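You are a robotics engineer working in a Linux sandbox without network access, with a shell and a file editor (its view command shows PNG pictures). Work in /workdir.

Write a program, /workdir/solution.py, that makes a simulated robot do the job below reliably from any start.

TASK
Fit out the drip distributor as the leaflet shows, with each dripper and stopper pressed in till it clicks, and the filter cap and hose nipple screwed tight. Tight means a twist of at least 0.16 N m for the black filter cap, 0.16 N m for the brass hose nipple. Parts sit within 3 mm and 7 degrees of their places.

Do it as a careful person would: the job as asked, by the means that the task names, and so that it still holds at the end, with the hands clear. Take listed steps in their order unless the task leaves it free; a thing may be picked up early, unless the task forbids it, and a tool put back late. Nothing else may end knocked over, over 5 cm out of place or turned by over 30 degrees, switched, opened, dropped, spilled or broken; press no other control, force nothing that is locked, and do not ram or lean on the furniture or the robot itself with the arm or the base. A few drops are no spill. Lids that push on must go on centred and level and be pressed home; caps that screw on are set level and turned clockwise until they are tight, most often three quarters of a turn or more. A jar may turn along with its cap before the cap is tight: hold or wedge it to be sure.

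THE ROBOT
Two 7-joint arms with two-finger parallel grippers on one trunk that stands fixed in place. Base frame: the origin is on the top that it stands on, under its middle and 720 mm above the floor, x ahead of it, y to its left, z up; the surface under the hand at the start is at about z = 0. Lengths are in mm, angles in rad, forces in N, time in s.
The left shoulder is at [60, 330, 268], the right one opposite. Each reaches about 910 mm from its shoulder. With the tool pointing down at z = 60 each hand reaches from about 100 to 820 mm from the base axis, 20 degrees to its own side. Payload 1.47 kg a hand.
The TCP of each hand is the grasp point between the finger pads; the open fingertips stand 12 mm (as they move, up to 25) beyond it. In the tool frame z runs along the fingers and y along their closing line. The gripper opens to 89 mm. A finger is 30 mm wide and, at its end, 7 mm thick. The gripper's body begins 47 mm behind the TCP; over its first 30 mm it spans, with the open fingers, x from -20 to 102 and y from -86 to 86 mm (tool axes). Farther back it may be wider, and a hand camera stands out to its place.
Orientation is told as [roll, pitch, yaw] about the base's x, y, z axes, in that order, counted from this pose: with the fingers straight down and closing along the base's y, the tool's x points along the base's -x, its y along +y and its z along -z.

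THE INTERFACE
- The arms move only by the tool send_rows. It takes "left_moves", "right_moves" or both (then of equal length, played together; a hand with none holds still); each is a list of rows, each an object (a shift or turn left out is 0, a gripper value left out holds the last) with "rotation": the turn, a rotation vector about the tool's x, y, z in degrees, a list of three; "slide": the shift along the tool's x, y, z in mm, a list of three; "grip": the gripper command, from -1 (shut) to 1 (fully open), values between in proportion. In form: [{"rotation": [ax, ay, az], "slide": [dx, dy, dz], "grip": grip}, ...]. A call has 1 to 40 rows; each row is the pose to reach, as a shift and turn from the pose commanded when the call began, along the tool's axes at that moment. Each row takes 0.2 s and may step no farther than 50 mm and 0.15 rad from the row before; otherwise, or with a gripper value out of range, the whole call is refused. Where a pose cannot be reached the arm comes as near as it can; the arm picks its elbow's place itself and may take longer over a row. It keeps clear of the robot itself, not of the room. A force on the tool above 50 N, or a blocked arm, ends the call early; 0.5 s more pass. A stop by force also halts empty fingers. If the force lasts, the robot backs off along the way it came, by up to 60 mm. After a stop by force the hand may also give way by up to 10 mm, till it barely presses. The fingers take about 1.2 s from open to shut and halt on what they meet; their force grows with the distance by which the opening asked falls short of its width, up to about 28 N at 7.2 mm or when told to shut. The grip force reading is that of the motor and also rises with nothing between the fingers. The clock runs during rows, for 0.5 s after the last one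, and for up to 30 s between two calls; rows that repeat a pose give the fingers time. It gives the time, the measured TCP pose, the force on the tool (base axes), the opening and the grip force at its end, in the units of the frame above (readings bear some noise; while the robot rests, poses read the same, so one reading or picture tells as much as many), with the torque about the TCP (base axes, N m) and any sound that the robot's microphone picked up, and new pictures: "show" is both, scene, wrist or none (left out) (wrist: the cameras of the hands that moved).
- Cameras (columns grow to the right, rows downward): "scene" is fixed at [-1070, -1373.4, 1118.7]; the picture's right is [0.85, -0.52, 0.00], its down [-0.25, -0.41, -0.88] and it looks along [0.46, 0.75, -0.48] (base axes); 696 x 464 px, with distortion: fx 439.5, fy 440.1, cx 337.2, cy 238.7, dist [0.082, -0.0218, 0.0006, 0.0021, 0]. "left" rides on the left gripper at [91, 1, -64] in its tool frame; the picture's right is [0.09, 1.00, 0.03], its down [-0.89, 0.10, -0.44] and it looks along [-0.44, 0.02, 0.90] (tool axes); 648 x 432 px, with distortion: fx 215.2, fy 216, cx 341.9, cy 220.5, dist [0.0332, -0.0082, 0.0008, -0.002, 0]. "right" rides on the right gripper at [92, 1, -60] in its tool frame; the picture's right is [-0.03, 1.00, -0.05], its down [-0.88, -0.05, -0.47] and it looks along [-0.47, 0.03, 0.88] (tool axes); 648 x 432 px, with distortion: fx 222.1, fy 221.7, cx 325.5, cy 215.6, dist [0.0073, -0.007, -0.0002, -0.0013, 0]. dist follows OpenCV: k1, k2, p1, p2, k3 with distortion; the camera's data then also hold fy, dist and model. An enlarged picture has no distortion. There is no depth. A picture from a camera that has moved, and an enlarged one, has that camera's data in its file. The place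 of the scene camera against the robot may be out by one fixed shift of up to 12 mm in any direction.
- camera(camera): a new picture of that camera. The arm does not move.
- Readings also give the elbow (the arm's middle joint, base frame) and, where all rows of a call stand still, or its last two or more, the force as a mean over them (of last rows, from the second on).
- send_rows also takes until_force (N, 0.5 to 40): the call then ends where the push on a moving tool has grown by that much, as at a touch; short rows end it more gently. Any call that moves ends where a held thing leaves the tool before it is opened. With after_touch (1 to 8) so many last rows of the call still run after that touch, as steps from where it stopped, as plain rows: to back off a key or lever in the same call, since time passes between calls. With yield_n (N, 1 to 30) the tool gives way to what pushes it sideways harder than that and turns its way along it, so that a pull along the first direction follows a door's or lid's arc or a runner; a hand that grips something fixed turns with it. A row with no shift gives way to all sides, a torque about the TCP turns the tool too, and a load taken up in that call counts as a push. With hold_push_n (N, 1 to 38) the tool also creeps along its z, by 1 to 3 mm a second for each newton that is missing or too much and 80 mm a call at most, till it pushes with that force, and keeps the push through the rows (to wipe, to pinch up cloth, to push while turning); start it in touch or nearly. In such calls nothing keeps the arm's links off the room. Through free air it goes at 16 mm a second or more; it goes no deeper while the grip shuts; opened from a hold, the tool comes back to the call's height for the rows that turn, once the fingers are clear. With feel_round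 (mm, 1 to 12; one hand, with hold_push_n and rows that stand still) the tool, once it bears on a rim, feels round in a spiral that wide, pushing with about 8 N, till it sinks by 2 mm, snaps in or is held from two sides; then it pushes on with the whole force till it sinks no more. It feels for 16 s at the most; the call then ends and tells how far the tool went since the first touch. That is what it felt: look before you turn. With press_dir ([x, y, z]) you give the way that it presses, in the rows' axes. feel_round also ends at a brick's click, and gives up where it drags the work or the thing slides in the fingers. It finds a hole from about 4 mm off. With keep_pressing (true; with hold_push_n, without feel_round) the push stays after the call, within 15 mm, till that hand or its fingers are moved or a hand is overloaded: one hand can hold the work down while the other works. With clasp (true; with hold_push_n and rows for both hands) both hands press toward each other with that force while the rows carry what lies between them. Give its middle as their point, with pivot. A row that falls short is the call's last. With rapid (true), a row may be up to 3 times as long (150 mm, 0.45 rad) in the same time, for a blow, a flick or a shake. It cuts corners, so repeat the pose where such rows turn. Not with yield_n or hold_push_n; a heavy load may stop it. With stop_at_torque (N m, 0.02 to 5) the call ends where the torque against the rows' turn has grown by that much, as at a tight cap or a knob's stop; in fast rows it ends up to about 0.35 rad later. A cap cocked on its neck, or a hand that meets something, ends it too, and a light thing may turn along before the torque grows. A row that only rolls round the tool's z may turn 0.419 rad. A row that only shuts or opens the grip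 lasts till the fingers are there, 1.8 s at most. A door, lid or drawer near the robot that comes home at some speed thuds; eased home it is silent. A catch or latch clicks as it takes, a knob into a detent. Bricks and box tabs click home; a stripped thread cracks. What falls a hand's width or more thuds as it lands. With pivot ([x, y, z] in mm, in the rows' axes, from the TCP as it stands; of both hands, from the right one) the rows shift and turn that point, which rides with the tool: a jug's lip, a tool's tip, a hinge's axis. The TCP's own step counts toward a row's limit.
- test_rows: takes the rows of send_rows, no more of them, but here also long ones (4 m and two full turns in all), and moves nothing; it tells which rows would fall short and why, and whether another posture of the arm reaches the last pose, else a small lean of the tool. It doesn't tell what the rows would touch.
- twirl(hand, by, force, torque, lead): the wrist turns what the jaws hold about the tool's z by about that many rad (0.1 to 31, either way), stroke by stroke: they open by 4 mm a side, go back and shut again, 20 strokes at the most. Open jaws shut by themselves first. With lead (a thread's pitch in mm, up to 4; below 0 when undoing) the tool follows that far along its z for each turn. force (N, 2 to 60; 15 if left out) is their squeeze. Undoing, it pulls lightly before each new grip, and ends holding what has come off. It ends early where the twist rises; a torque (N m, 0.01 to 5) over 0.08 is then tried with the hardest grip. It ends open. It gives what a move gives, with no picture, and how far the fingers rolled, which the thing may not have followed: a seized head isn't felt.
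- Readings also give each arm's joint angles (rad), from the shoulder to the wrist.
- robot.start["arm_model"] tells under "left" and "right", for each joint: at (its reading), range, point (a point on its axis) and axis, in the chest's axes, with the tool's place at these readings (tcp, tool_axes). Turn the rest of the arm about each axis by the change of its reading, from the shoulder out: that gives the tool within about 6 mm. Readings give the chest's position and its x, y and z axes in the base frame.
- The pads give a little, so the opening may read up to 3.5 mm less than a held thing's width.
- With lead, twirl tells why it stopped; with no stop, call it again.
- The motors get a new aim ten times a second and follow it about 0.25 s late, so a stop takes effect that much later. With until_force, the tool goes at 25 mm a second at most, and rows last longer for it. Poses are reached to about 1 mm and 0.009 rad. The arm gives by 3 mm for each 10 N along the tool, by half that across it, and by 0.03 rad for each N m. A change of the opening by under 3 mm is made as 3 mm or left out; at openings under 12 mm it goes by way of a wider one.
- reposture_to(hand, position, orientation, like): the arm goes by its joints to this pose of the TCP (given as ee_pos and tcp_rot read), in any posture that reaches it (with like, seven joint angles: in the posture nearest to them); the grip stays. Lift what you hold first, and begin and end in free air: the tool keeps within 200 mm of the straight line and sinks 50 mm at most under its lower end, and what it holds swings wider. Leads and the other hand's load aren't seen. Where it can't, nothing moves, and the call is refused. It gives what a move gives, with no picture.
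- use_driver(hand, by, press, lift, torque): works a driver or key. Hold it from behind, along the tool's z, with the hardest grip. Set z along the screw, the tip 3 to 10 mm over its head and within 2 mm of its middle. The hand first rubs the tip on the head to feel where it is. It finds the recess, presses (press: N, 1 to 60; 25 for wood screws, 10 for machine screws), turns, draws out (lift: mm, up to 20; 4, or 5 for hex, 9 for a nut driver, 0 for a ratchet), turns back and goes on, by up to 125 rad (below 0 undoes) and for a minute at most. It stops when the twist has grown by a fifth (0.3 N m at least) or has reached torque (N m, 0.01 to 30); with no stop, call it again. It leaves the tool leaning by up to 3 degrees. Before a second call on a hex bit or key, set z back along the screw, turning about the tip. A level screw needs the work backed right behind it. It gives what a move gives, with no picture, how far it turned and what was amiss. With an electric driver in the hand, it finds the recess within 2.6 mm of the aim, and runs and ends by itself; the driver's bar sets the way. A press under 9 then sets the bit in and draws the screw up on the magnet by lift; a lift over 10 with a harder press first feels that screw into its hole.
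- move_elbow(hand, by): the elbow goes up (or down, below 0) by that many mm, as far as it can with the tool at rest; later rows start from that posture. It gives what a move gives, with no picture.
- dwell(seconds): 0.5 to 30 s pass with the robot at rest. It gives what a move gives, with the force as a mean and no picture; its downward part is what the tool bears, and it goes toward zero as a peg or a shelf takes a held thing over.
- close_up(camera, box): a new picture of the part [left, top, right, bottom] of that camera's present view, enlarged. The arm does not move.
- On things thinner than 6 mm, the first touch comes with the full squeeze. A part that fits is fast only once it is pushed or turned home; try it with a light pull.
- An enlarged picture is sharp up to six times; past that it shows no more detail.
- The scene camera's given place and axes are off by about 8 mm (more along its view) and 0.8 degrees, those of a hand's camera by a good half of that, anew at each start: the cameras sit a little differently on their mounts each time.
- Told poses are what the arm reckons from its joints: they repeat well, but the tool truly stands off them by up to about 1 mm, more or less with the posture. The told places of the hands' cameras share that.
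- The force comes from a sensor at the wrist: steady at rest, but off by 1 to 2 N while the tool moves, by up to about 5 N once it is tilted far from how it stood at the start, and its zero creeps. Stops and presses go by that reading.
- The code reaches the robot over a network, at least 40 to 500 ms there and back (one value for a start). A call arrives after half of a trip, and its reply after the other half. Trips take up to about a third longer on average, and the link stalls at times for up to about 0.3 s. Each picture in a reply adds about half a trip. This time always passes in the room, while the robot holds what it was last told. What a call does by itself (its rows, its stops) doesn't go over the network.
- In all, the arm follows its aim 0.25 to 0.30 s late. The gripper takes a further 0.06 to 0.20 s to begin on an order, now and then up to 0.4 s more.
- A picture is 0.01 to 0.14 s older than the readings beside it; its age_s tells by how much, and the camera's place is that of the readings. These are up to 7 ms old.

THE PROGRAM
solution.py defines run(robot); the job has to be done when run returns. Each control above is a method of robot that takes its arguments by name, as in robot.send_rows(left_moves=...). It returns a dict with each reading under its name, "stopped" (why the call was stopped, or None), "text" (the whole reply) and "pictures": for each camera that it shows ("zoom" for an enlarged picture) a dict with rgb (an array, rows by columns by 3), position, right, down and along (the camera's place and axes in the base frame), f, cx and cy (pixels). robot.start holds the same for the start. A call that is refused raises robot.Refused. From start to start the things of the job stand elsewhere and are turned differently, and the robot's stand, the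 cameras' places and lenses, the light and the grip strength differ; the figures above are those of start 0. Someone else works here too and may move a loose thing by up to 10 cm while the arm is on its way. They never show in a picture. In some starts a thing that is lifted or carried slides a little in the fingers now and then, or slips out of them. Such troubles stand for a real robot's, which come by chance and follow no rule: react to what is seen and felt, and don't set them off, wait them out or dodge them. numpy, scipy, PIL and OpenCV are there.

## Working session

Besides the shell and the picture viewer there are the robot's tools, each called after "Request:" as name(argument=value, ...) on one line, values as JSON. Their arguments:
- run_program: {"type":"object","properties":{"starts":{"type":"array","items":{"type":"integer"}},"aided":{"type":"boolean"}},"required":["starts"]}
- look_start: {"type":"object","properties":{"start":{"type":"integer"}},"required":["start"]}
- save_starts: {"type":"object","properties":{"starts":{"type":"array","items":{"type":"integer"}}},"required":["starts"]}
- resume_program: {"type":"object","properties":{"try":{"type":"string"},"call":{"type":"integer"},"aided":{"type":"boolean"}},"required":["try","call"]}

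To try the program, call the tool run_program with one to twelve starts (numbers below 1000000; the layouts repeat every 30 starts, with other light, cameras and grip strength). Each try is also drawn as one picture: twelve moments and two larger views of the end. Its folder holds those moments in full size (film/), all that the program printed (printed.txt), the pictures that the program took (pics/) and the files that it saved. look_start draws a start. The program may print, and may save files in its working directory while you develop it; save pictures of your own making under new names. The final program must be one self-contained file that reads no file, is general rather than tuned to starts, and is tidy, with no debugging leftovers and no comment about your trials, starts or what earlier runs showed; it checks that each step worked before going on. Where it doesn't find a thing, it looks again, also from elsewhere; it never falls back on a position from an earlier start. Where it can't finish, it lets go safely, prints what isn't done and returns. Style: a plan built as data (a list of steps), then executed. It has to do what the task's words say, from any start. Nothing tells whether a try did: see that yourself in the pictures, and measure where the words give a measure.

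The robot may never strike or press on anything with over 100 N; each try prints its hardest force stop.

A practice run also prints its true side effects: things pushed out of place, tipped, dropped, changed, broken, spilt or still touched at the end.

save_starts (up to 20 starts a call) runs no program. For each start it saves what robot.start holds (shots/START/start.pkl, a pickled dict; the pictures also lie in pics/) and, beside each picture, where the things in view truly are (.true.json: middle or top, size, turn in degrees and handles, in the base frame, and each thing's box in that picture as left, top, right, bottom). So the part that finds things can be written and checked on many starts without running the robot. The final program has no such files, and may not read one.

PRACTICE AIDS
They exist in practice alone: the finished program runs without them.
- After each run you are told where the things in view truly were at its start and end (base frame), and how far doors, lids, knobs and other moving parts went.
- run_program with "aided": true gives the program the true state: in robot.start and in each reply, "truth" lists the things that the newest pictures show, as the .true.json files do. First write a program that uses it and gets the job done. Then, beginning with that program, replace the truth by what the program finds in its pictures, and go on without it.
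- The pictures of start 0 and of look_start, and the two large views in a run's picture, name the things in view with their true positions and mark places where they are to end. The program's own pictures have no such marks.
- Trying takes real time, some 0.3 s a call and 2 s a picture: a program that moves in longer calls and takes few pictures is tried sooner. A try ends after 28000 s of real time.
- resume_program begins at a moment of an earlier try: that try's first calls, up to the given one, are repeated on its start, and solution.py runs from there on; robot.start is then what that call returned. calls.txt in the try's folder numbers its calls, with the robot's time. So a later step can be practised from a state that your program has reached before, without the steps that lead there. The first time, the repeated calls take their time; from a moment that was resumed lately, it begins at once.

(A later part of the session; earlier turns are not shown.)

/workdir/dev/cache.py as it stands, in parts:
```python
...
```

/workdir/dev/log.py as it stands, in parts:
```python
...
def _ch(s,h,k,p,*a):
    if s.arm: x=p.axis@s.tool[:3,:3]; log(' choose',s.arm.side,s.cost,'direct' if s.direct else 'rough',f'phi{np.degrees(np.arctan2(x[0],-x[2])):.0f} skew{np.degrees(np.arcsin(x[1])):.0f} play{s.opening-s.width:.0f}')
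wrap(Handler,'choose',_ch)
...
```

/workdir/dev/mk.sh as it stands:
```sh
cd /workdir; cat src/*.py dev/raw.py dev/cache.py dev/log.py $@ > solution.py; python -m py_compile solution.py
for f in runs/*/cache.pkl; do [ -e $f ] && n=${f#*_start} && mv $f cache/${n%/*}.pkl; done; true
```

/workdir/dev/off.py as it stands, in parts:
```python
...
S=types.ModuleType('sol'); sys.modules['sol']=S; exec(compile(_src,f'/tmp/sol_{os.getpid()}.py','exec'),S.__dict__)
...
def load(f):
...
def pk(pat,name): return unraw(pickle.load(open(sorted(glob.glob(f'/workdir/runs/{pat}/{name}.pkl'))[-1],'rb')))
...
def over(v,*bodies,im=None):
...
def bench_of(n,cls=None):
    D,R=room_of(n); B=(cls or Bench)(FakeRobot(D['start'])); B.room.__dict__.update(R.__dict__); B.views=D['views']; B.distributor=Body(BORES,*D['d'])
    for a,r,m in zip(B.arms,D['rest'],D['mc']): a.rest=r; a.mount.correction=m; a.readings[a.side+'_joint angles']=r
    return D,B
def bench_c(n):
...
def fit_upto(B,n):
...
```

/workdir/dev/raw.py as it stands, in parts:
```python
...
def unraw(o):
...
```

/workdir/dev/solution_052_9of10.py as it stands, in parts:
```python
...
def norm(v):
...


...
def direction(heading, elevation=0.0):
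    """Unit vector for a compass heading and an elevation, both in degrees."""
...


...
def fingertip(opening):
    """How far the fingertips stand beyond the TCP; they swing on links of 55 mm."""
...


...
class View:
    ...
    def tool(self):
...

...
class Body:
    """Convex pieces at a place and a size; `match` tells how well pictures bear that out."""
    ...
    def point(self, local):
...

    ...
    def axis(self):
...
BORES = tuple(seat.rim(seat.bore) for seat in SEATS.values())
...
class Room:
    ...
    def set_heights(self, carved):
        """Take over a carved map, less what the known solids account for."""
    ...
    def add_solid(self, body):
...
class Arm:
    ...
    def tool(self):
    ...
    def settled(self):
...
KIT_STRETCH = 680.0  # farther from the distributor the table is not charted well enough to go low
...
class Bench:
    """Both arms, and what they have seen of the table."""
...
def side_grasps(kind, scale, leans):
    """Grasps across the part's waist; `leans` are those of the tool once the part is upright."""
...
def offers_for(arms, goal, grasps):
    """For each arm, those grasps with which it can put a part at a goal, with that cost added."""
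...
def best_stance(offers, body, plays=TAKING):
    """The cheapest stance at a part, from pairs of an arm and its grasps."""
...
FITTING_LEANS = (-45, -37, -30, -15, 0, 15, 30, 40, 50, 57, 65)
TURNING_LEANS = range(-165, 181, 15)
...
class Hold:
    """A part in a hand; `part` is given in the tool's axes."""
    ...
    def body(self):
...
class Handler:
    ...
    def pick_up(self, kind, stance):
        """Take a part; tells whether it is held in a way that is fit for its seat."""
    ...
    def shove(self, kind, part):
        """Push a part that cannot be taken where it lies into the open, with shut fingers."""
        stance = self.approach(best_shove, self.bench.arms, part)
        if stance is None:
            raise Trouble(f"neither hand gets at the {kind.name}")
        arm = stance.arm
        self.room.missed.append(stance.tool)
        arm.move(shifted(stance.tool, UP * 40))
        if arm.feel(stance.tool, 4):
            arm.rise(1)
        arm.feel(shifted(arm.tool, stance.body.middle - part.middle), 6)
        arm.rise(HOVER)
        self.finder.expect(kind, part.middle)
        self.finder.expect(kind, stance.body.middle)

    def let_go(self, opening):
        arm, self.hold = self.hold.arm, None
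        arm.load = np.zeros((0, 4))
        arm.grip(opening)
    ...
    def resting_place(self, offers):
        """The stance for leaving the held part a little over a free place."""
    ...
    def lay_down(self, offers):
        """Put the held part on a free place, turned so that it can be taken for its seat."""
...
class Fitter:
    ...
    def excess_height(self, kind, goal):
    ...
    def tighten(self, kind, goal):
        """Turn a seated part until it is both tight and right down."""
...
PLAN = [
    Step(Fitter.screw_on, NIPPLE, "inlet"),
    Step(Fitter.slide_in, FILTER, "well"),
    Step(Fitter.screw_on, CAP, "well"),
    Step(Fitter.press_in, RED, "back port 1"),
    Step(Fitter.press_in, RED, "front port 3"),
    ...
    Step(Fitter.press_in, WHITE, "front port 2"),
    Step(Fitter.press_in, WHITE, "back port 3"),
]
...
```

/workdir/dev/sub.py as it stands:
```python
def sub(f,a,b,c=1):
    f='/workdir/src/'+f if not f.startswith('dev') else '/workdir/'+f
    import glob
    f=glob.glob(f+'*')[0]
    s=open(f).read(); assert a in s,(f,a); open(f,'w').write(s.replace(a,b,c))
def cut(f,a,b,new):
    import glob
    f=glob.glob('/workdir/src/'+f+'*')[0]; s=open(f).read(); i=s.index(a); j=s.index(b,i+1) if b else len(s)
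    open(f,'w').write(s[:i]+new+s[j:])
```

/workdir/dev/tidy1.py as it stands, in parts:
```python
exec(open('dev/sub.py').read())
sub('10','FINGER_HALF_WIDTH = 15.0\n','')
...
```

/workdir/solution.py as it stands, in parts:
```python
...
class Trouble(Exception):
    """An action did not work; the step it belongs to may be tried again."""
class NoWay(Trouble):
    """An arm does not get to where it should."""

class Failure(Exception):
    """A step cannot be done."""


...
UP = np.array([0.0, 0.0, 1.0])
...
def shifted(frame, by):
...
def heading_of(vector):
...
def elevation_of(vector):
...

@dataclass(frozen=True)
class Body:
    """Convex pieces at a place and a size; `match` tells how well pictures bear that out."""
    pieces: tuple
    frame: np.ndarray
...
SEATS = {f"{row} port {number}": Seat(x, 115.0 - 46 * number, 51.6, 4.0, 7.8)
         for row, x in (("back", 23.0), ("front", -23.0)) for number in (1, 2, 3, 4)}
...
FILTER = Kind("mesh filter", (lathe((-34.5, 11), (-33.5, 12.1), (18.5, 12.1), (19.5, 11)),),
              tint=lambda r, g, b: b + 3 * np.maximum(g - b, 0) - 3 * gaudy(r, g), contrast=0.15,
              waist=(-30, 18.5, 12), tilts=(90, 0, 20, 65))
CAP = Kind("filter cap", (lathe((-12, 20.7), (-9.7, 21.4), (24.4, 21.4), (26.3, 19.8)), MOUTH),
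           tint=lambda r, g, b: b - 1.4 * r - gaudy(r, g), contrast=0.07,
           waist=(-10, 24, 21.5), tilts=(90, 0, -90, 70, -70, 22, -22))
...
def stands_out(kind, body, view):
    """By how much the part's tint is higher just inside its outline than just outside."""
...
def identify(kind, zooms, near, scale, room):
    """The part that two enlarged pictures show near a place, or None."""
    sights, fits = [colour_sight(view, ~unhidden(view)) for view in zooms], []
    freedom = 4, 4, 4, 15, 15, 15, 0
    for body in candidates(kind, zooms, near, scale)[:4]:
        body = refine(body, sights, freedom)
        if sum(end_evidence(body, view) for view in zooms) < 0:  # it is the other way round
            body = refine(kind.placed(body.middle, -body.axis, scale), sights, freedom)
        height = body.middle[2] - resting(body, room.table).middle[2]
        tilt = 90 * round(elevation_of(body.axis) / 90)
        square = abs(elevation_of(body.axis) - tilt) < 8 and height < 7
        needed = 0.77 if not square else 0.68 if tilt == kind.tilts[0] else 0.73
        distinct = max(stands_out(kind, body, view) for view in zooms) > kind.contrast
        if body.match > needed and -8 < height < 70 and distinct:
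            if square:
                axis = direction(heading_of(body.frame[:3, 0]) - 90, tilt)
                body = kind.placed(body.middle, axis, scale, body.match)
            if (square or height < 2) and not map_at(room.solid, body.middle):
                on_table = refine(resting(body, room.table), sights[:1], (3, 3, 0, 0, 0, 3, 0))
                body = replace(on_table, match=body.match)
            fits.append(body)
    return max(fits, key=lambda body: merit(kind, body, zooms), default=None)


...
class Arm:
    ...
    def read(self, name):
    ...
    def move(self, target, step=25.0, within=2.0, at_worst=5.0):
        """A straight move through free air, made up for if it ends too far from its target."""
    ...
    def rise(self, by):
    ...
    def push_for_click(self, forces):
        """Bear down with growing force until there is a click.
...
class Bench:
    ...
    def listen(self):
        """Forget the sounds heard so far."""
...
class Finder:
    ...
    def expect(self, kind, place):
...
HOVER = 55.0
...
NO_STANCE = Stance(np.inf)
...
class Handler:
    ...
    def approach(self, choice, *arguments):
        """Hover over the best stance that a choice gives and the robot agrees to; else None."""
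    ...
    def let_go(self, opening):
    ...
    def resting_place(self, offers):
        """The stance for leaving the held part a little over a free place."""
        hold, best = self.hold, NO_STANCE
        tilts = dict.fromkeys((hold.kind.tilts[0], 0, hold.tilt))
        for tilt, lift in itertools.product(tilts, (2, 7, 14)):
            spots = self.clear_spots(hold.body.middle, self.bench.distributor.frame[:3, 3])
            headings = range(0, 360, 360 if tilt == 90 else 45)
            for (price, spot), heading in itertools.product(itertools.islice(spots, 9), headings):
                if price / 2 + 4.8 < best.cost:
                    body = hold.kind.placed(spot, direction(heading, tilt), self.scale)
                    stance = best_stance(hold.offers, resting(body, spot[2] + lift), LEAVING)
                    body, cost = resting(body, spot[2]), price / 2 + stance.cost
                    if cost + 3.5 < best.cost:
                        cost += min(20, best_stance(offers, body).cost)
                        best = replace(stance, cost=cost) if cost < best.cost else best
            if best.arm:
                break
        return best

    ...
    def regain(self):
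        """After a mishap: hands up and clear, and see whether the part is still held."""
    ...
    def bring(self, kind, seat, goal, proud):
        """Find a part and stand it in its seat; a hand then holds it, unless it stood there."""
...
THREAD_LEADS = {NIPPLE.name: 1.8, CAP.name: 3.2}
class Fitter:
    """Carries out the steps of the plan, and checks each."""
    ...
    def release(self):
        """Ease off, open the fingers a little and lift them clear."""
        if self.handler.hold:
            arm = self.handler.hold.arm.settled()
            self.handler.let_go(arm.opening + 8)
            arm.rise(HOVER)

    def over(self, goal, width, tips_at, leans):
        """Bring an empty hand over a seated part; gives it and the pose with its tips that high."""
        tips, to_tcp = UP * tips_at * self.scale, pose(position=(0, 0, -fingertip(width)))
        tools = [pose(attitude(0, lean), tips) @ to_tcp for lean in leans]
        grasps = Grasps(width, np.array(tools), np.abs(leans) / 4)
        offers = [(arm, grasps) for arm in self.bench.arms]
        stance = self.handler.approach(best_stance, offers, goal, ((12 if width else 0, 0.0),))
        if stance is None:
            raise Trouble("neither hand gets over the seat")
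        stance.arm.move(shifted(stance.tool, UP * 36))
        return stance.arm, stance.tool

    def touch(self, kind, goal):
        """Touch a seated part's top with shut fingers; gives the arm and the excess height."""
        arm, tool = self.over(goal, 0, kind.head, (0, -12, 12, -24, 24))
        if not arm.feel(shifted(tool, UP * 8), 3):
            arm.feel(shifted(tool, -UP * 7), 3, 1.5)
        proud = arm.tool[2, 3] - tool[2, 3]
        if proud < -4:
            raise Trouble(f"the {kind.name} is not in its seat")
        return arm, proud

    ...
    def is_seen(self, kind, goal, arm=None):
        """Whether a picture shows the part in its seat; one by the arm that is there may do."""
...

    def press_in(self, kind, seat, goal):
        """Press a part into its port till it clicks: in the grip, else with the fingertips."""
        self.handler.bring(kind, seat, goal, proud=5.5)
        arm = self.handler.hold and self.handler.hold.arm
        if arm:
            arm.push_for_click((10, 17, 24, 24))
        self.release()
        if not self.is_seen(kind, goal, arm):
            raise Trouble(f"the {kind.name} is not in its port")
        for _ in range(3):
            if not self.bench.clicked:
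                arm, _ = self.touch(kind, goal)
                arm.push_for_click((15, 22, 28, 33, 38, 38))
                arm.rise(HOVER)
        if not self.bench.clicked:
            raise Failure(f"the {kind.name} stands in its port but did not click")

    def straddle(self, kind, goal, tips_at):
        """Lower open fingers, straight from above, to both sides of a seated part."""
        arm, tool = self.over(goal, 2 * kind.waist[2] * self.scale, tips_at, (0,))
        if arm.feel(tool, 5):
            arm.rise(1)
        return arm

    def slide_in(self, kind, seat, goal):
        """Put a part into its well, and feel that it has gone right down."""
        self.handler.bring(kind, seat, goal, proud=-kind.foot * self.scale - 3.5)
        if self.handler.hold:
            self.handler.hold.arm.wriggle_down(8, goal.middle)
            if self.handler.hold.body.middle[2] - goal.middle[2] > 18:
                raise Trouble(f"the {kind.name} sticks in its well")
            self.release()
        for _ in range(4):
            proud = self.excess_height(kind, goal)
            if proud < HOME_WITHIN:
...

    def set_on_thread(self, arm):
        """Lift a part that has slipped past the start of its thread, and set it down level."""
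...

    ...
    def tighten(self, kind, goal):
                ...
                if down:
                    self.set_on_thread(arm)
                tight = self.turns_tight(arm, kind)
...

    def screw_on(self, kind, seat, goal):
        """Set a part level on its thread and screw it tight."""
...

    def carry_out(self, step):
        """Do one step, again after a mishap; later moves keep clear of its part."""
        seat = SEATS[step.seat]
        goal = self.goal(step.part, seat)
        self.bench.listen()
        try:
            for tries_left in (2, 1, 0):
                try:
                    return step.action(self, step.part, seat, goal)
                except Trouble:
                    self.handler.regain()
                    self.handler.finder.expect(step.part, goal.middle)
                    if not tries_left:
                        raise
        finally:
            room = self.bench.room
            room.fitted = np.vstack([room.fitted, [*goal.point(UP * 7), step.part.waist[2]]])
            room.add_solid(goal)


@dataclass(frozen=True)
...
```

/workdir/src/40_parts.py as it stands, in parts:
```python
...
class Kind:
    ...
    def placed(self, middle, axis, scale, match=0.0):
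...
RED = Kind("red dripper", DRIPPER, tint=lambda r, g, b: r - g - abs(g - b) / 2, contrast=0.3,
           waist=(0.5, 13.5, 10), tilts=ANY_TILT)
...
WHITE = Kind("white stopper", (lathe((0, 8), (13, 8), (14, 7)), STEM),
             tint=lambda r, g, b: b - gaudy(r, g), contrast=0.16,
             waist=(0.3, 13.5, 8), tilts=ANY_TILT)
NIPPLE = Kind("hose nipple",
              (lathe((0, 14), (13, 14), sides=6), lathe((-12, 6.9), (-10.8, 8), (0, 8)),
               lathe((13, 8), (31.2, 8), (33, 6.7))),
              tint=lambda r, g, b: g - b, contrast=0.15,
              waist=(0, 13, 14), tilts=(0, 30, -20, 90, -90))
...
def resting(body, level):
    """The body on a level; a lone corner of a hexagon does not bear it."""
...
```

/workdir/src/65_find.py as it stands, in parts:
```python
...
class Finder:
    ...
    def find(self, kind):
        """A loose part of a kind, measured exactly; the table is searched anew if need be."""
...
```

```bash
cd /workdir && python - <<'E'
exec(open('dev/sub.py').read())
sub('40','''        needed = 0.77 if not square else 0.68 if tilt == kind.tilts[0] else 0.73
''','''        faint = kind is FILTER or kind is CAP
        needed = 0.77 if not (square and faint) else 0.68 if tilt == 90 else 0.73
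''')
sub('00','''class Failure(Exception):''','''class EmptySeat(Trouble):
    """A part is not in the seat that it was brought to."""


class Failure(Exception):''')
sub('80','''        """The stance for leaving the held part a little over a free place."""
        hold, best = self.hold, NO_STANCE
        tilts = dict.fromkeys((hold.kind.tilts[0], 0, hold.tilt))
        for tilt, lift in itertools.product(tilts, (2, 7, 14)):
''','''        """The stance for leaving the held part a little over a free place.

        It is left in its usual way; else on its side, or at a slant from which it sinks onto
        its side; else as it was found."""
        hold, best = self.hold, NO_STANCE
        ways = (hold.kind.tilts[0],), (0, round(hold.tilt / 3.3)), (round(hold.tilt),)
        for tilt, lift in dict.fromkeys((tilt, lift) for tilts in ways
                                        for lift in (2, 7, 14) for tilt in tilts):
''')
sub('90','''        stance = self.handler.approach(best_stance, offers, goal, ((12 if width else 0, 0.0),))
        if stance is None:
            raise Trouble("neither hand gets over the seat")
        stance.arm.move(shifted(stance.tool, UP * 36))
        return stance.arm, stance.tool
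''','''        for _ in range(5):
            stance = self.handler.approach(best_stance, offers, goal, ((12 if width else 0, 0.0),))
            if stance is None:
                break
            with suppress(NoWay):
                stance.arm.move(shifted(stance.tool, UP * 36))
                return stance.arm, stance.tool
            stance.arm.barred.append(stance.tool)
        raise NoWay("neither hand gets over the seat")
''')
sub('90','raise Trouble(f"the {kind.name} is not in its seat")','raise EmptySeat(f"the {kind.name} is not in its seat")')
cut('90','    def press_in(','    def straddle(','''    def plug_in(self, kind, seat, goal):
        """Put a part into its port, and press it as hard as the grip allows."""
        self.handler.bring(kind, seat, goal, proud=5.5)
        arm = self.handler.hold and self.handler.hold.arm
        if arm:
            arm.push_for_click((10, 17, 24, 24))
        self.release()
        if not self.is_seen(kind, goal, arm):
            raise EmptySeat(f"the {kind.name} is not in its port")

    def press_home(self, kind, goal):
        """Press a seated part with the fingertips, unless it has clicked already."""
        for _ in range(3):
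            if not self.bench.clicked:
                arm, _ = self.touch(kind, goal)
                arm.push_for_click((15, 22, 28, 33, 38, 38))
                arm.rise(HOVER)
        if not self.bench.clicked:
            raise Failure(f"the {kind.name} stands in its port but did not click")

''')
sub('90','''        """Put a part into its well, and feel that it has gone right down."""''','''        """Put a part into its well."""''')
sub('90','''            self.release()
        for _ in range(4):
''','''            self.release()

    def work_down(self, kind, goal):
        """Feel that a part has gone right down in its well, and help it if it has not."""
        for _ in range(4):
''')
cut('90','    def screw_on(','    def carry_out(','')
sub('90','''    def set_on_thread(self, arm):''','''    def set_on(self, kind, seat, goal):
        """Set a part level on its thread."""
        self.handler.bring(kind, seat, goal, proud=(3.5 * THREAD_LEADS[kind.name] + 3) * self.scale)
        self.release()

    def set_on_anew(self, arm):''')
sub('90','self.set_on_thread(arm)','self.set_on_anew(arm)')
cut('90','    def carry_out(','        finally:','''    def carry_out(self, step):
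        """Do one step, again after a mishap; later moves keep clear of its part."""
        (insert, fasten), seat = step.method, SEATS[step.seat]
        goal, seated = self.goal(step.part, seat), False
        self.bench.listen()
        try:
            for tries_left in (3, 2, 1, 0):
                try:
                    if not seated:
                        insert(self, step.part, seat, goal)
                        seated = True
                    return fasten(self, step.part, goal)
                except Trouble as trouble:
                    self.handler.regain()
                    seated = seated and not isinstance(trouble, EmptySeat)
                    if not seated:
                        self.handler.finder.expect(step.part, goal.middle)
                    if not tries_left:
                        raise
''')
sub('90','''@dataclass(frozen=True)
class Step:
    action: object
''','''# Ways of fitting a part: how it gets into its seat, and how it is made fast there.
SCREW_ON = Fitter.set_on, Fitter.tighten
SLIDE_IN = Fitter.slide_in, Fitter.work_down
PRESS_IN = Fitter.plug_in, Fitter.press_home


@dataclass(frozen=True)
class Step:
    method: tuple
''')
for a,b in (('screw_on','SCREW_ON'),('slide_in','SLIDE_IN'),('press_in','PRESS_IN')): sub('90',f'Step(Fitter.{a},',f'Step({b},',20)
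sub('90','''            self.handler.let_go(arm.opening + 8)
            arm.rise(HOVER)
''','''            self.handler.let_go(arm.opening + 8)
            with suppress(NoWay):
                arm.rise(HOVER)
''')
E
cat src/*.py > solution.py; awk 'length>100' solution.py; python -c "import solution"; python -m pyflakes solution.py 2>&1 | head; cat dev/tpush.py | head -20; awk '$2>=1543 && $2<=1546' runs/054_start236/calls.txt; python - <<'E'
import cv2,numpy as np,glob
exec(open('/workdir/dev/off.py').read())
name,Z,near,sc,tb=pk('054*t234','k023_id'); k=CAP
F=[]; rf=S.refine
def r(*a,**kw): b=rf(*a,**kw); F.append(b); return b
S.refine=r; res=S.identify(k,Z,near,sc,types.SimpleNamespace(table=tb,solid=np.zeros((9,9))))
for b in F: print('  ',b.middle,round(heading_of(b.axis)),round(elevation_of(b.axis)),round(b.match,2),[round(stands_out(k,b,v),2) for v in Z])
cv2.imwrite('view/a.jpg',np.hstack([over(v,*F[:1]) for v in Z]))
E
```

```text
python3.13: No module named pyflakes
class Wrap:
    def __init__(s,r):
        s.r=r; st=pickle.load(open('/workdir/cache/87.pkl','rb'))['start']; s.start=st
    def __getattr__(s,n): return getattr(s.r,n)
def run(robot):
    B=Bench(Wrap(robot)); B.arms[0].readings.update({k:v for k,v in robot.start.items() if k!='pictures'})
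    a=min(B.arms,key=lambda a:a.tool[2,3])
    print('start',a.tool[:3,3],a.read('contact_force'),a.opening)
    wrap(Arm,'push_down',lambda r,a,f,n,*s,**k:print(f,a.tool[:3,3],a.read('contact_force'),a.heard))
    a.push_for_click(FORCES if a.opening>5 else (15,22,28,33,38,38))
    a.settled(); print(a.tool[:3,3],a.read('contact_force'))
    if a.opening>5: a.grip(a.opening+8); print(a.tool[:3,3],a.read('contact_force'),a.heard)
    a.rise(50); print(a.tool[:3,3],a.read('contact_force'),a.heard)
FORCES=(10,17,24,24)
964 1543.5 s send_rows
965 1544.4 s send_rows
966 1544.7 s close_up
   [207.67 460.29  11.68] 96 -6 0.59 [-0.02, -0.02]
   [208.14 464.61  15.65] 91 19 0.6 [-0.01, -0.0]
   [205.17 463.     3.96] -176 19 0.6 [-0.02, -0.0]
   [208.1  462.45  14.84] -95 23 0.5 [-0.01, 0.01]
```

View /workdir/view/a.jpg

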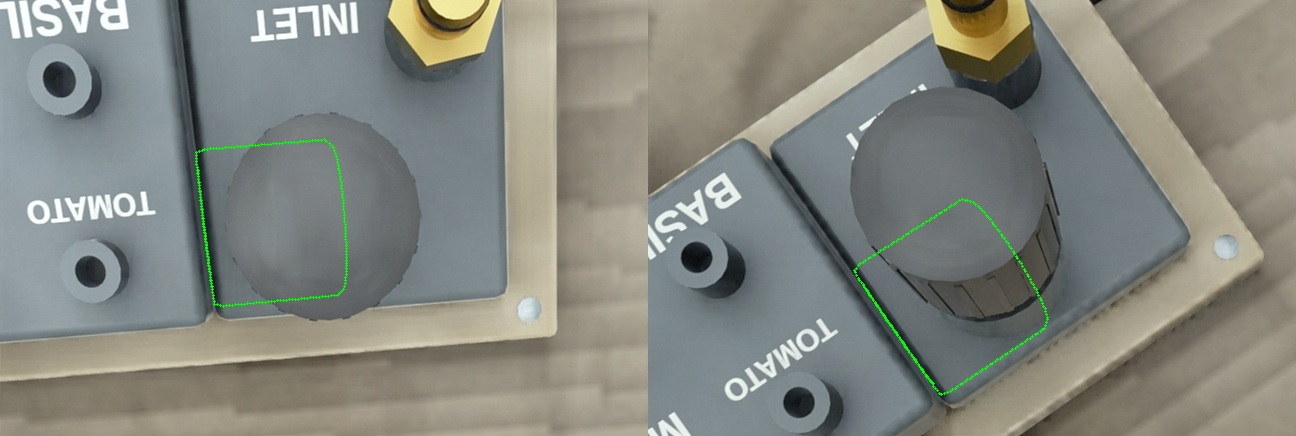

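```bash
cd /workdir && python - <<'E'
exec(open('dev/sub.py').read())
sub('80','''                    self.finder.expect(kind, part.middle)
                self.regain()
''','''                    self.finder.expect(kind, part.middle)
                over_seat = self.hold and norm((self.hold.body.middle - goal.middle)[:2]) < 6
                self.regain()
                if kind is CAP and over_seat and not self.hold:
                    return None  # it hardly shows on the grey block, so it has to be felt for
''')
sub('90','''proud=(3.5 * THREAD_LEADS[kind.name] + 3) * self.scale)
        self.release()
''','''proud=(3.5 * THREAD_LEADS[kind.name] + 3) * self.scale)
        if self.handler.hold:
            self.release()
        else:  # it fell into place; feel that it is there
            self.excess_height(kind, goal)
''')
E
cat > dev/rs.py <<'E'
class Wrap:
    def __init__(s,r,st): s.r,s.start=r,st
    def __getattr__(s,n): return getattr(s.r,n)
def run(robot):
    D=pickle.load(open(f'/workdir/cache/{RS[0]}.pkl','rb'))
    B=Bench(Wrap(robot,D['start'])); B.arms[0].settled()
    B.room.table,B.room.solids=D['z'],D['solids']; B.room.shunned=B.away_from_the_arms&(abs(B.room.grid[...,1]-D['d'][0][1,3])>KIT_STRETCH); B.room.set_heights(D['carved'].astype(np.float32)); B.distributor=Body(BORES,*D['d']); B.views=unraw(D['views'])
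    for a,r,m in zip(B.arms,D['rest'],D['mc']): a.rest=r; a.mount.correction=m
    F=Fitter(B)
    for st in PLAN[:RS[1]]:
        g=F.goal(st.part,SEATS[st.seat]); B.room.add_solid(g); B.room.fitted=np.vstack([B.room.fitted,[*g.point(UP*7),st.part.waist[2]]])
    job(F); print('ok')
E
cat > /tmp/j.py <<'E'
RS=(236,10)
def job(F):
    F.handler.finder.expect(WHITE,np.array([366,-610,7.])); F.carry_out(PLAN[10])
E
sh dev/mk.sh dev/rs.py /tmp/j.py; ls cache/236.pkl cache/234.pkl
```

```text
cache/234.pkl
cache/236.pkl
```

Request:
resume_program(try="054_start236", call=966)

```text
start 236: the program ran to its end; ended at 1651 s after 70 calls; force stops 1, the hardest at 50 N; side effects: none; picture: runs/055_start236/film.png
truly, at the start (base frame, mm): mesh filter middle [211.0, -126.0, 23.0], turned -21.0 degrees; red dripper middle [328.0, -678.0, 5.0], turned 150.0 degrees; green dripper middle [500.0, -520.0, 5.0], turned -18.0 degrees; white stopper middle [323.0, -635.0, 3.0], turned 7.0 degrees; red dripper middle [149.0, -529.0, 5.0], turned -57.0 degrees; blue dripper middle [287.0, -659.0, 5.0], turned -90.0 degrees; white stopper middle [408.0, -643.0, 3.0], turned 86.0 degrees; red dripper middle [247.0, -641.0, 5.0], turned -22.0 degrees; blue dripper middle [136.0, -695.0, 7.0], turned 89.0 degrees; black filter cap middle [417.0, -181.0, 15.0], turned -151.0 degrees; brass hose nipple middle [363.0, -278.0, 7.0], turned -161.0 degrees; drip distributor leaflet middle [572.0, -216.0, 124.0], turned -88.0 degrees; steel hoop middle [411.0, 66.0, 2.0], turned -79.0 degrees; pressing plate middle [174.0, 91.0, 41.0], turned -59.0 degrees; brass spreader middle [226.0, -739.0, 4.0], turned -48.0 degrees; red yoke middle [305.0, 214.0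, 3.0], turned 7.0 degrees
truly, at the end (base frame, mm): red dripper middle [253.0, -415.0, 57.0], turned -51.0 degrees; green dripper middle [298.0, -362.0, 57.0], turned 71.0 degrees; white stopper middle [301.0, -411.0, 52.0], turned 41.0 degrees; red dripper middle [294.0, -313.0, 57.0], turned -74.0 degrees; blue dripper middle [257.0, -463.0, 57.0], turned -35.0 degrees; white stopper middle [249.0, -366.0, 52.0], turned 12.0 degrees; red dripper middle [305.0, -459.0, 57.0], turned -4.0 degrees; blue dripper middle [245.0, -317.0, 57.0], turned -48.0 degrees; black filter cap middle [280.0, -247.0, 68.0], turned 86.0 degrees; brass hose nipple middle [228.0, -216.0, 57.0], turned 37.0 degrees; drip distributor leaflet middle [572.0, -216.0, 124.0], turned -88.0 degrees; brass spreader middle [226.0, -739.0, 4.0], turned -48.0 degrees; red valve disc middle [337.0, -774.0, -1.0], turned -139.0 degrees
ok
```

```bash
cd /workdir && grep -E "identify|choose|touch|laid" runs/055_start236/log.txt | cut -c1-120; grep -B5 -A4 "passed its limit" runs/054_start236/log.txt | cut -c1-200; cat > /tmp/j.py <<'E'
RS=(234,2)
def job(F):
    F.tighten(CAP,F.goal(CAP,SEATS['well']))
E
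sh dev/mk.sh dev/rs.py /tmp/j.py
```

```text
1562 identify white stopper [ 366. -610.    7.] [ 370.  -599.5   18.2] h-6 e-89 m0.99 #1
1562  choose right 11.72 rough phi-120 skew-0 play16
1592   touch 3 [ 0.2  0.1 13.1]
1596   laid
1608 identify white stopper [ 404.  -432.     2.9] [ 408.3 -427.6    2.9] h90 e0 m1.00 #4
1608  choose right 5.25 direct phi-45 skew-0 play16
1637   touch 4 [ 0.1 -0.2  5.4]
587   took 0.02
587   hand [ 0.9 -0.7  0.9] [ 0.1 -7.1  0.2] m0.57 s0.42 #21
596   hand [ 0.   0.9 -0. ] [-0.  -1.7 -0. ] m0.76 s0.08 #22
596   seat [0. 0. 0.] #23
605   touch 4 [ 0.1  0.1 11.2]
607   STOP send_rows stopped in row 1 (left hand): the force on the tool passed its limit at 50 N (the readings are from after the stop); the commanded [0.1 0.1 0.4]
618   over left 135 0
629   twirl [ 279.3 -249.    91.2] 104 16 45.2 [-1.4 -6.3 -0.1] -0.01 
640   twirl [ 279.4 -248.8   91.3] 105 16 45.2 [-0.5 -4.9  0. ] 0.02 
650   twirl [ 279.3 -247.9   91.5] 105 16 44.8 [-0.4 -3.5  0. ] 0.04 
```

Request:
resume_program(try="054_start234", call=351)

```text
start 234: the program ran to its end; ended at 641 s after 68 calls; force stops 0; side effects: none; picture: runs/056_start234/film.png
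truly, at the start (base frame, mm): mesh filter middle [340.0, 567.0, 16.0], turned 157.0 degrees; red dripper middle [104.0, 220.0, 0.0], turned -137.0 degrees; green dripper middle [289.0, 96.0, 0.0], turned -1.0 degrees; white stopper middle [119.0, 178.0, -2.0], turned -23.0 degrees; red dripper middle [35.0, 199.0, 0.0], turned -77.0 degrees; blue dripper middle [351.0, 34.0, 0.0], turned 7.0 degrees; white stopper middle [343.0, 171.0, -2.0], turned -78.0 degrees; red dripper middle [219.0, 83.0, 0.0], turned -164.0 degrees; blue dripper middle [384.0, 243.0, 0.0], turned 84.0 degrees; brass hose nipple middle [303.0, 512.0, 2.0], turned -73.0 degrees; pump piston leaflet middle [512.0, -46.0, 133.0], turned -84.0 degrees; drip distributor leaflet middle [544.0, 492.0, 133.0], turned -70.0 degrees; red valve disc middle [312.0, -35.0, -5.0], turned -70.0 degrees; black piston nut middle [273.0, -123.0, -2.0], turned -89.0 degrees; new leather middle [348.0, -159.0, -4.0], turned -72.0 degrees; brass spreader middle [147.0, 58.0, 0.0], turned -78.0 degrees
truly, at the end (base frame, mm): mesh filter middle [206.0, 475.0, 42.0], turned 107.0 degrees; red dripper middle [104.0, 220.0, 0.0], turned -137.0 degrees; green dripper middle [289.0, 96.0, 0.0], turned -1.0 degrees; white stopper middle [119.0, 178.0, -2.0], turned -23.0 degrees; red dripper middle [35.0, 199.0, 0.0], turned -77.0 degrees; blue dripper middle [351.0, 34.0, 0.0], turned 7.0 degrees; white stopper middle [343.0, 171.0, -2.0], turned -78.0 degrees; red dripper middle [219.0, 83.0, 0.0], turned -164.0 degrees; blue dripper middle [384.0, 243.0, 0.0], turned 84.0 degrees; black filter cap middle [205.0, 474.0, 55.0], turned -115.0 degrees; brass hose nipple middle [159.0, 500.0, 45.0], turned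 14.0 degrees; pressing plate middle [150.0, 761.0, 40.0], turned -38.0 degrees; steel hoop middle [282.0, 757.0, -2.0], turned -33.0 degrees; drip distributor leaflet middle [544.0, 492.0, 133.0], turned -70.0 degrees; brass spreader middle [147.0, 58.0, 0.0], turned -78.0 degrees
ok
```

```bash
cd /workdir && cat > dev/t35.py <<'E'
exec(open('/workdir/dev/off.py').read())
D,B=bench_c(236); fit_upto(B,10); F=Fitter(B); H=F.handler
for kind,tilt in ((WHITE,-90),(RED,-90),(NIPPLE,-90),(CAP,-90)):
  g=F.goal(kind,SEATS['back port 3' if kind in(WHITE,RED) else 'inlet' if kind is NIPPLE else 'well'])
  offers=list(offers_for(B.arms,g,side_grasps(kind,H.scale,FITTING_LEANS)))
  for det in (3.,):
    p=resting(kind.placed(np.array([416,-216,0.]),direction(0,tilt),H.scale),B.room.table)
    for leans in ((-120,),(180,),(150,),TURNING_LEANS):
        s=best_stance([(a,side_grasps(kind,H.scale,leans)) for a in B.arms],p)
        if not s.arm: print(kind.name,leans,None); continue
        held=replace(p,frame=np.linalg.inv(s.tool)@p.frame); H.hold=Hold(s.arm,kind,held,s.width,tilt); s.arm.readings[s.arm.side+'_joint angles']=s.posture
        s.arm.readings[s.arm.side+'_ee_pos']=s.tool[:3,3]
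        t=time.time(); r=H.resting_place(offers)
        x=p.axis@s.tool[:3,:3]
        print(kind.name,f'phi{np.degrees(np.arctan2(x[0],-x[2])):.0f}',round(s.cost,1),held.middle,round(fingertip(s.width),1),'->',r.arm and (round(elevation_of(r.body.axis)),round(r.body.bottom-B.room.table),round(elevation_of(r.tool[:3,0]))),round(time.time()-t,1))
E
python dev/t35.py
```

```text
white stopper (-120,) None
white stopper phi180 9.0 [-9.   -0.   21.23] 25.0 -> (-27, 2, 63) 2.1
white stopper phi150 18.5 [ 6.61 -0.   25.56] 25.0 -> (0, 14, 60) 2.0
white stopper phi180 8.7 [-9.   -0.   21.23] 25.0 -> (-27, 2, 63) 2.1
red dripper (-120,) None
red dripper phi180 7.5 [-6.   -0.   14.06] 25.0 -> (-27, 2, 63) 2.1
red dripper phi150 9.2 [-3.46 -0.   19.18] 25.0 -> (0, 7, 60) 1.5
red dripper phi180 7.5 [-6.   -0.   14.06] 25.0 -> (-27, 2, 63) 2.1
hose nipple phi-120 7.4 [-11.23  -0.    20.73] 24.7 -> (0, 5, -30) 1.1
hose nipple phi180 7.3 [ 0.   -0.   13.79] 24.7 -> (-27, 2, 63) 2.2
hose nipple phi150 7.7 [-3.45  0.   16.91] 24.7 -> (0, 0, 60) 1.0
hose nipple phi135 3.9 [-3.63  0.   17.05] 24.7 -> (0, 0, 45) 1.5
filter cap (-120,) None
filter cap phi180 6.9 [ 0.   -0.    6.46] 23.2 -> (-27, 1, 59) 1.3
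filter cap phi150 7.9 [ 3.12 -0.    9.53] 23.2 -> (0, 2, 60) 0.8
filter cap phi-135 5.1 [-3.69  0.   11.4 ] 23.2 -> (0, 2, -45) 0.8
```

```bash
cd /workdir && awk '$2>=1793 && $2<=1806' runs/054_start236/calls.txt; cat > /tmp/j.py <<'E'
RS=(236,10)
def job(F):
    F.handler.finder.expect(WHITE,np.array([416,-216,3.])); F.carry_out(PLAN[10])
E
sh dev/mk.sh dev/rs.py /tmp/j.py; grep "^1816 ident" runs/054_start236/log.txt
```

```text
1115 1793.8 s send_rows
1116 1795.2 s send_rows
1117 1797.2 s send_rows
1118 1802.1 s reposture_to
1119 1804.9 s reposture_to
1816 identify white stopper [ 416.  -216.    -0.2] [ 417.7 -215.6   -0.2] h2 e-90 m0.95 #101
```

Request:
resume_program(try="054_start236", call=1117)

```text
start 236: the program ran to its end; ended at 1918 s after 80 calls; force stops 0; side effects: none; picture: runs/057_start236/film.png
truly, at the start (base frame, mm): mesh filter middle [211.0, -126.0, 23.0], turned -21.0 degrees; red dripper middle [328.0, -678.0, 5.0], turned 150.0 degrees; green dripper middle [500.0, -520.0, 5.0], turned -18.0 degrees; white stopper middle [323.0, -635.0, 3.0], turned 7.0 degrees; red dripper middle [149.0, -529.0, 5.0], turned -57.0 degrees; blue dripper middle [287.0, -659.0, 5.0], turned -90.0 degrees; white stopper middle [408.0, -643.0, 3.0], turned 86.0 degrees; red dripper middle [247.0, -641.0, 5.0], turned -22.0 degrees; blue dripper middle [136.0, -695.0, 7.0], turned 89.0 degrees; black filter cap middle [417.0, -181.0, 15.0], turned -151.0 degrees; brass hose nipple middle [363.0, -278.0, 7.0], turned -161.0 degrees; drip distributor leaflet middle [572.0, -216.0, 124.0], turned -88.0 degrees; steel hoop middle [411.0, 66.0, 2.0], turned -79.0 degrees; pressing plate middle [174.0, 91.0, 41.0], turned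 -59.0 degrees; brass spreader middle [226.0, -739.0, 4.0], turned -48.0 degrees; red yoke middle [305.0, 214.0, 3.0], turned 7.0 degrees
truly, at the end (base frame, mm): red dripper middle [253.0, -415.0, 57.0], turned -51.0 degrees; green dripper middle [298.0, -362.0, 57.0], turned 71.0 degrees; white stopper middle [301.0, -411.0, 52.0], turned 102.0 degrees; red dripper middle [294.0, -313.0, 57.0], turned -74.0 degrees; blue dripper middle [257.0, -463.0, 57.0], turned -35.0 degrees; white stopper middle [249.0, -366.0, 52.0], turned 12.0 degrees; red dripper middle [305.0, -459.0, 57.0], turned -4.0 degrees; blue dripper middle [245.0, -317.0, 57.0], turned -48.0 degrees; black filter cap middle [280.0, -247.0, 68.0], turned 86.0 degrees; brass hose nipple middle [228.0, -216.0, 57.0], turned 37.0 degrees; drip distributor leaflet middle [572.0, -216.0, 124.0], turned -88.0 degrees; brass spreader middle [226.0, -739.0, 4.0], turned -48.0 degrees; red valve disc middle [337.0, -774.0, -1.0], turned -139.0 degrees; pump piston leaflet middle [572.0, -786.0, 124.0], turned -85.0 degrees
ok
```

```bash
cd /workdir && grep -E "identify|choose|touch|laid" runs/057_start236/log.txt | cut -c1-120; sh dev/mk.sh; rm -rf dev/src_057; cp -r src dev/src_057
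```

```text
1822 identify white stopper [ 416. -216.    3.] None #1
1833 identify white stopper [ 318.  -634.     6.9] None #2
1844 identify white stopper [ 402.  -642.     6.9] None #3
1854 identify white stopper [ 406.  -360.     6.9] [ 404.7 -361.6    2.9] h-90 e0 m1.00 #4
1854  choose right 5.28 direct phi-37 skew-0 play16
1886   touch 4 [-0.9  0.5 12.2]
```

```bash
cd /workdir && cat > /tmp/j.py <<'E'
RS=(236,10)
def job(F):
    H=F.handler; H.finder.expect(WHITE,np.array([405,-361,3.])); p=H.finder.find(WHITE)
    s=H.approach(best_stance,[(a,side_grasps(WHITE,H.scale,(135,150,-135))) for a in F.bench.arms],p); H.pick_up(WHITE,s)
    H.hold.kind=replace(WHITE,tilts=(-90,)); H.lay_down([])
    F.carry_out(PLAN[10])
E
sh dev/mk.sh dev/rs.py /tmp/j.py
```

```text
(no output)
```

Request:
resume_program(try="054_start236", call=1117)

```text
start 236: the program ran to its end; ended at 1916 s after 80 calls; force stops 0; side effects: none; picture: runs/058_start236/film.png
truly, at the start (base frame, mm): mesh filter middle [211.0, -126.0, 23.0], turned -21.0 degrees; red dripper middle [328.0, -678.0, 5.0], turned 150.0 degrees; green dripper middle [500.0, -520.0, 5.0], turned -18.0 degrees; white stopper middle [323.0, -635.0, 3.0], turned 7.0 degrees; red dripper middle [149.0, -529.0, 5.0], turned -57.0 degrees; blue dripper middle [287.0, -659.0, 5.0], turned -90.0 degrees; white stopper middle [408.0, -643.0, 3.0], turned 86.0 degrees; red dripper middle [247.0, -641.0, 5.0], turned -22.0 degrees; blue dripper middle [136.0, -695.0, 7.0], turned 89.0 degrees; black filter cap middle [417.0, -181.0, 15.0], turned -151.0 degrees; brass hose nipple middle [363.0, -278.0, 7.0], turned -161.0 degrees; drip distributor leaflet middle [572.0, -216.0,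 124.0], turned -88.0 degrees; steel hoop middle [411.0, 66.0, 2.0], turned -79.0 degrees; pressing plate middle [174.0, 91.0, 41.0], turned -59.0 degrees; brass spreader middle [226.0, -739.0, 4.0], turned -48.0 degrees; red yoke middle [305.0, 214.0, 3.0], turned 7.0 degrees
truly, at the end (base frame, mm): red dripper middle [253.0, -415.0, 57.0], turned -51.0 degrees; green dripper middle [298.0, -362.0, 57.0], turned 71.0 degrees; white stopper middle [301.0, -411.0, 52.0], turned 101.0 degrees; red dripper middle [294.0, -313.0, 57.0], turned -74.0 degrees; blue dripper middle [257.0, -463.0, 57.0], turned -35.0 degrees; white stopper middle [249.0, -366.0, 52.0], turned 12.0 degrees; red dripper middle [305.0, -459.0, 57.0], turned -4.0 degrees; blue dripper middle [245.0, -317.0, 57.0], turned -48.0 degrees; black filter cap middle [280.0, -247.0, 68.0], turned 86.0 degrees; brass hose nipple middle [228.0, -216.0, 57.0], turned 37.0 degrees; drip distributor leaflet middle [572.0, -216.0, 124.0], turned -88.0 degrees; brass spreader middle [226.0, -739.0, 4.0], turned -48.0 degrees; red valve disc middle [337.0, -774.0, -1.0], turned -139.0 degrees; pump piston leaflet middle [572.0, -786.0, 124.0], turned -85.0 degrees
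ok
```

```bash
cd /workdir && grep -E "identify|choose|touch|laid|HEARD" runs/058_start236/log.txt | cut -c1-120; sh dev/mk.sh
```

```text
1818 identify white stopper [ 405. -361.    3.] [ 404.8 -361.7    2.9] h-90 e0 m1.00 #1
1850   touch 3 [ 0.1 -0.4  3.7]
1854   laid
1872 identify white stopper [ 404.  -372.     2.9] [ 405.2 -372.8    2.9] h-90 e0 m1.00 #4
1872  choose right 5.22 direct phi-37 skew-0 play16
1903   touch 4 [-0.5  0.1  4.6]
1910   HEARD snap send_rows
```

```bash
cd /workdir && cat > /tmp/j.py <<'E'
RS=(236,10)
def job(F):
    H=F.handler; H.finder.expect(WHITE,np.array([366,-610,7.])); p=H.finder.find(WHITE)
    s=H.approach(best_stance,[(a,side_grasps(WHITE,H.scale,(180,))) for a in F.bench.arms],p); H.pick_up(WHITE,s)
    F.carry_out(PLAN[10])
E
sh dev/mk.sh dev/rs.py /tmp/j.py
```

```text
(no output)
```

Request:
resume_program(try="054_start236", call=966)

```text
start 236: the program ran to its end; ended at 1666 s after 74 calls; force stops 0; side effects: none; picture: runs/059_start236/film.png
truly, at the start (base frame, mm): mesh filter middle [211.0, -126.0, 23.0], turned -21.0 degrees; red dripper middle [328.0, -678.0, 5.0], turned 150.0 degrees; green dripper middle [500.0, -520.0, 5.0], turned -18.0 degrees; white stopper middle [323.0, -635.0, 3.0], turned 7.0 degrees; red dripper middle [149.0, -529.0, 5.0], turned -57.0 degrees; blue dripper middle [287.0, -659.0, 5.0], turned -90.0 degrees; white stopper middle [408.0, -643.0, 3.0], turned 86.0 degrees; red dripper middle [247.0, -641.0, 5.0], turned -22.0 degrees; blue dripper middle [136.0, -695.0, 7.0], turned 89.0 degrees; black filter cap middle [417.0, -181.0, 15.0], turned -151.0 degrees; brass hose nipple middle [363.0, -278.0, 7.0], turned -161.0 degrees; drip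 distributor leaflet middle [572.0, -216.0, 124.0], turned -88.0 degrees; steel hoop middle [411.0, 66.0, 2.0], turned -79.0 degrees; pressing plate middle [174.0, 91.0, 41.0], turned -59.0 degrees; brass spreader middle [226.0, -739.0, 4.0], turned -48.0 degrees; red yoke middle [305.0, 214.0, 3.0], turned 7.0 degrees
truly, at the end (base frame, mm): red dripper middle [253.0, -415.0, 57.0], turned -51.0 degrees; green dripper middle [298.0, -362.0, 57.0], turned 71.0 degrees; white stopper middle [301.0, -411.0, 52.0], turned -113.0 degrees; red dripper middle [294.0, -313.0, 57.0], turned -74.0 degrees; blue dripper middle [257.0, -463.0, 57.0], turned -35.0 degrees; white stopper middle [249.0, -366.0, 52.0], turned 12.0 degrees; red dripper middle [305.0, -459.0, 57.0], turned -4.0 degrees; blue dripper middle [245.0, -317.0, 57.0], turned -48.0 degrees; black filter cap middle [280.0, -247.0, 68.0], turned 86.0 degrees; brass hose nipple middle [228.0, -216.0, 57.0], turned 37.0 degrees; drip distributor leaflet middle [572.0, -216.0, 124.0], turned -88.0 degrees; brass spreader middle [226.0, -739.0, 4.0], turned -48.0 degrees; red valve disc middle [337.0, -774.0, -1.0], turned -139.0 degrees
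ok
```

```bash
cd /workdir && grep -E "identify|choose|touch|laid|HEARD" runs/059_start236/log.txt | cut -c1-120; sh dev/mk.sh
```

```text
1559 identify white stopper [ 366. -610.    7.] [ 369.9 -599.3   18.3] h-12 e-89 m1.00 #1
1590   touch 3 [-0.1 -0.1  4.1]
1594   laid
1606 identify white stopper [ 416.  -360.     3.6] [ 413.8 -365.2    2.9] h89 e0 m1.00 #4
1606  choose right 6.72 direct phi-45 skew-0 play16
1640   touch 4 [ 0.3  0.5 14. ]
1660   HEARD snap send_rows
```

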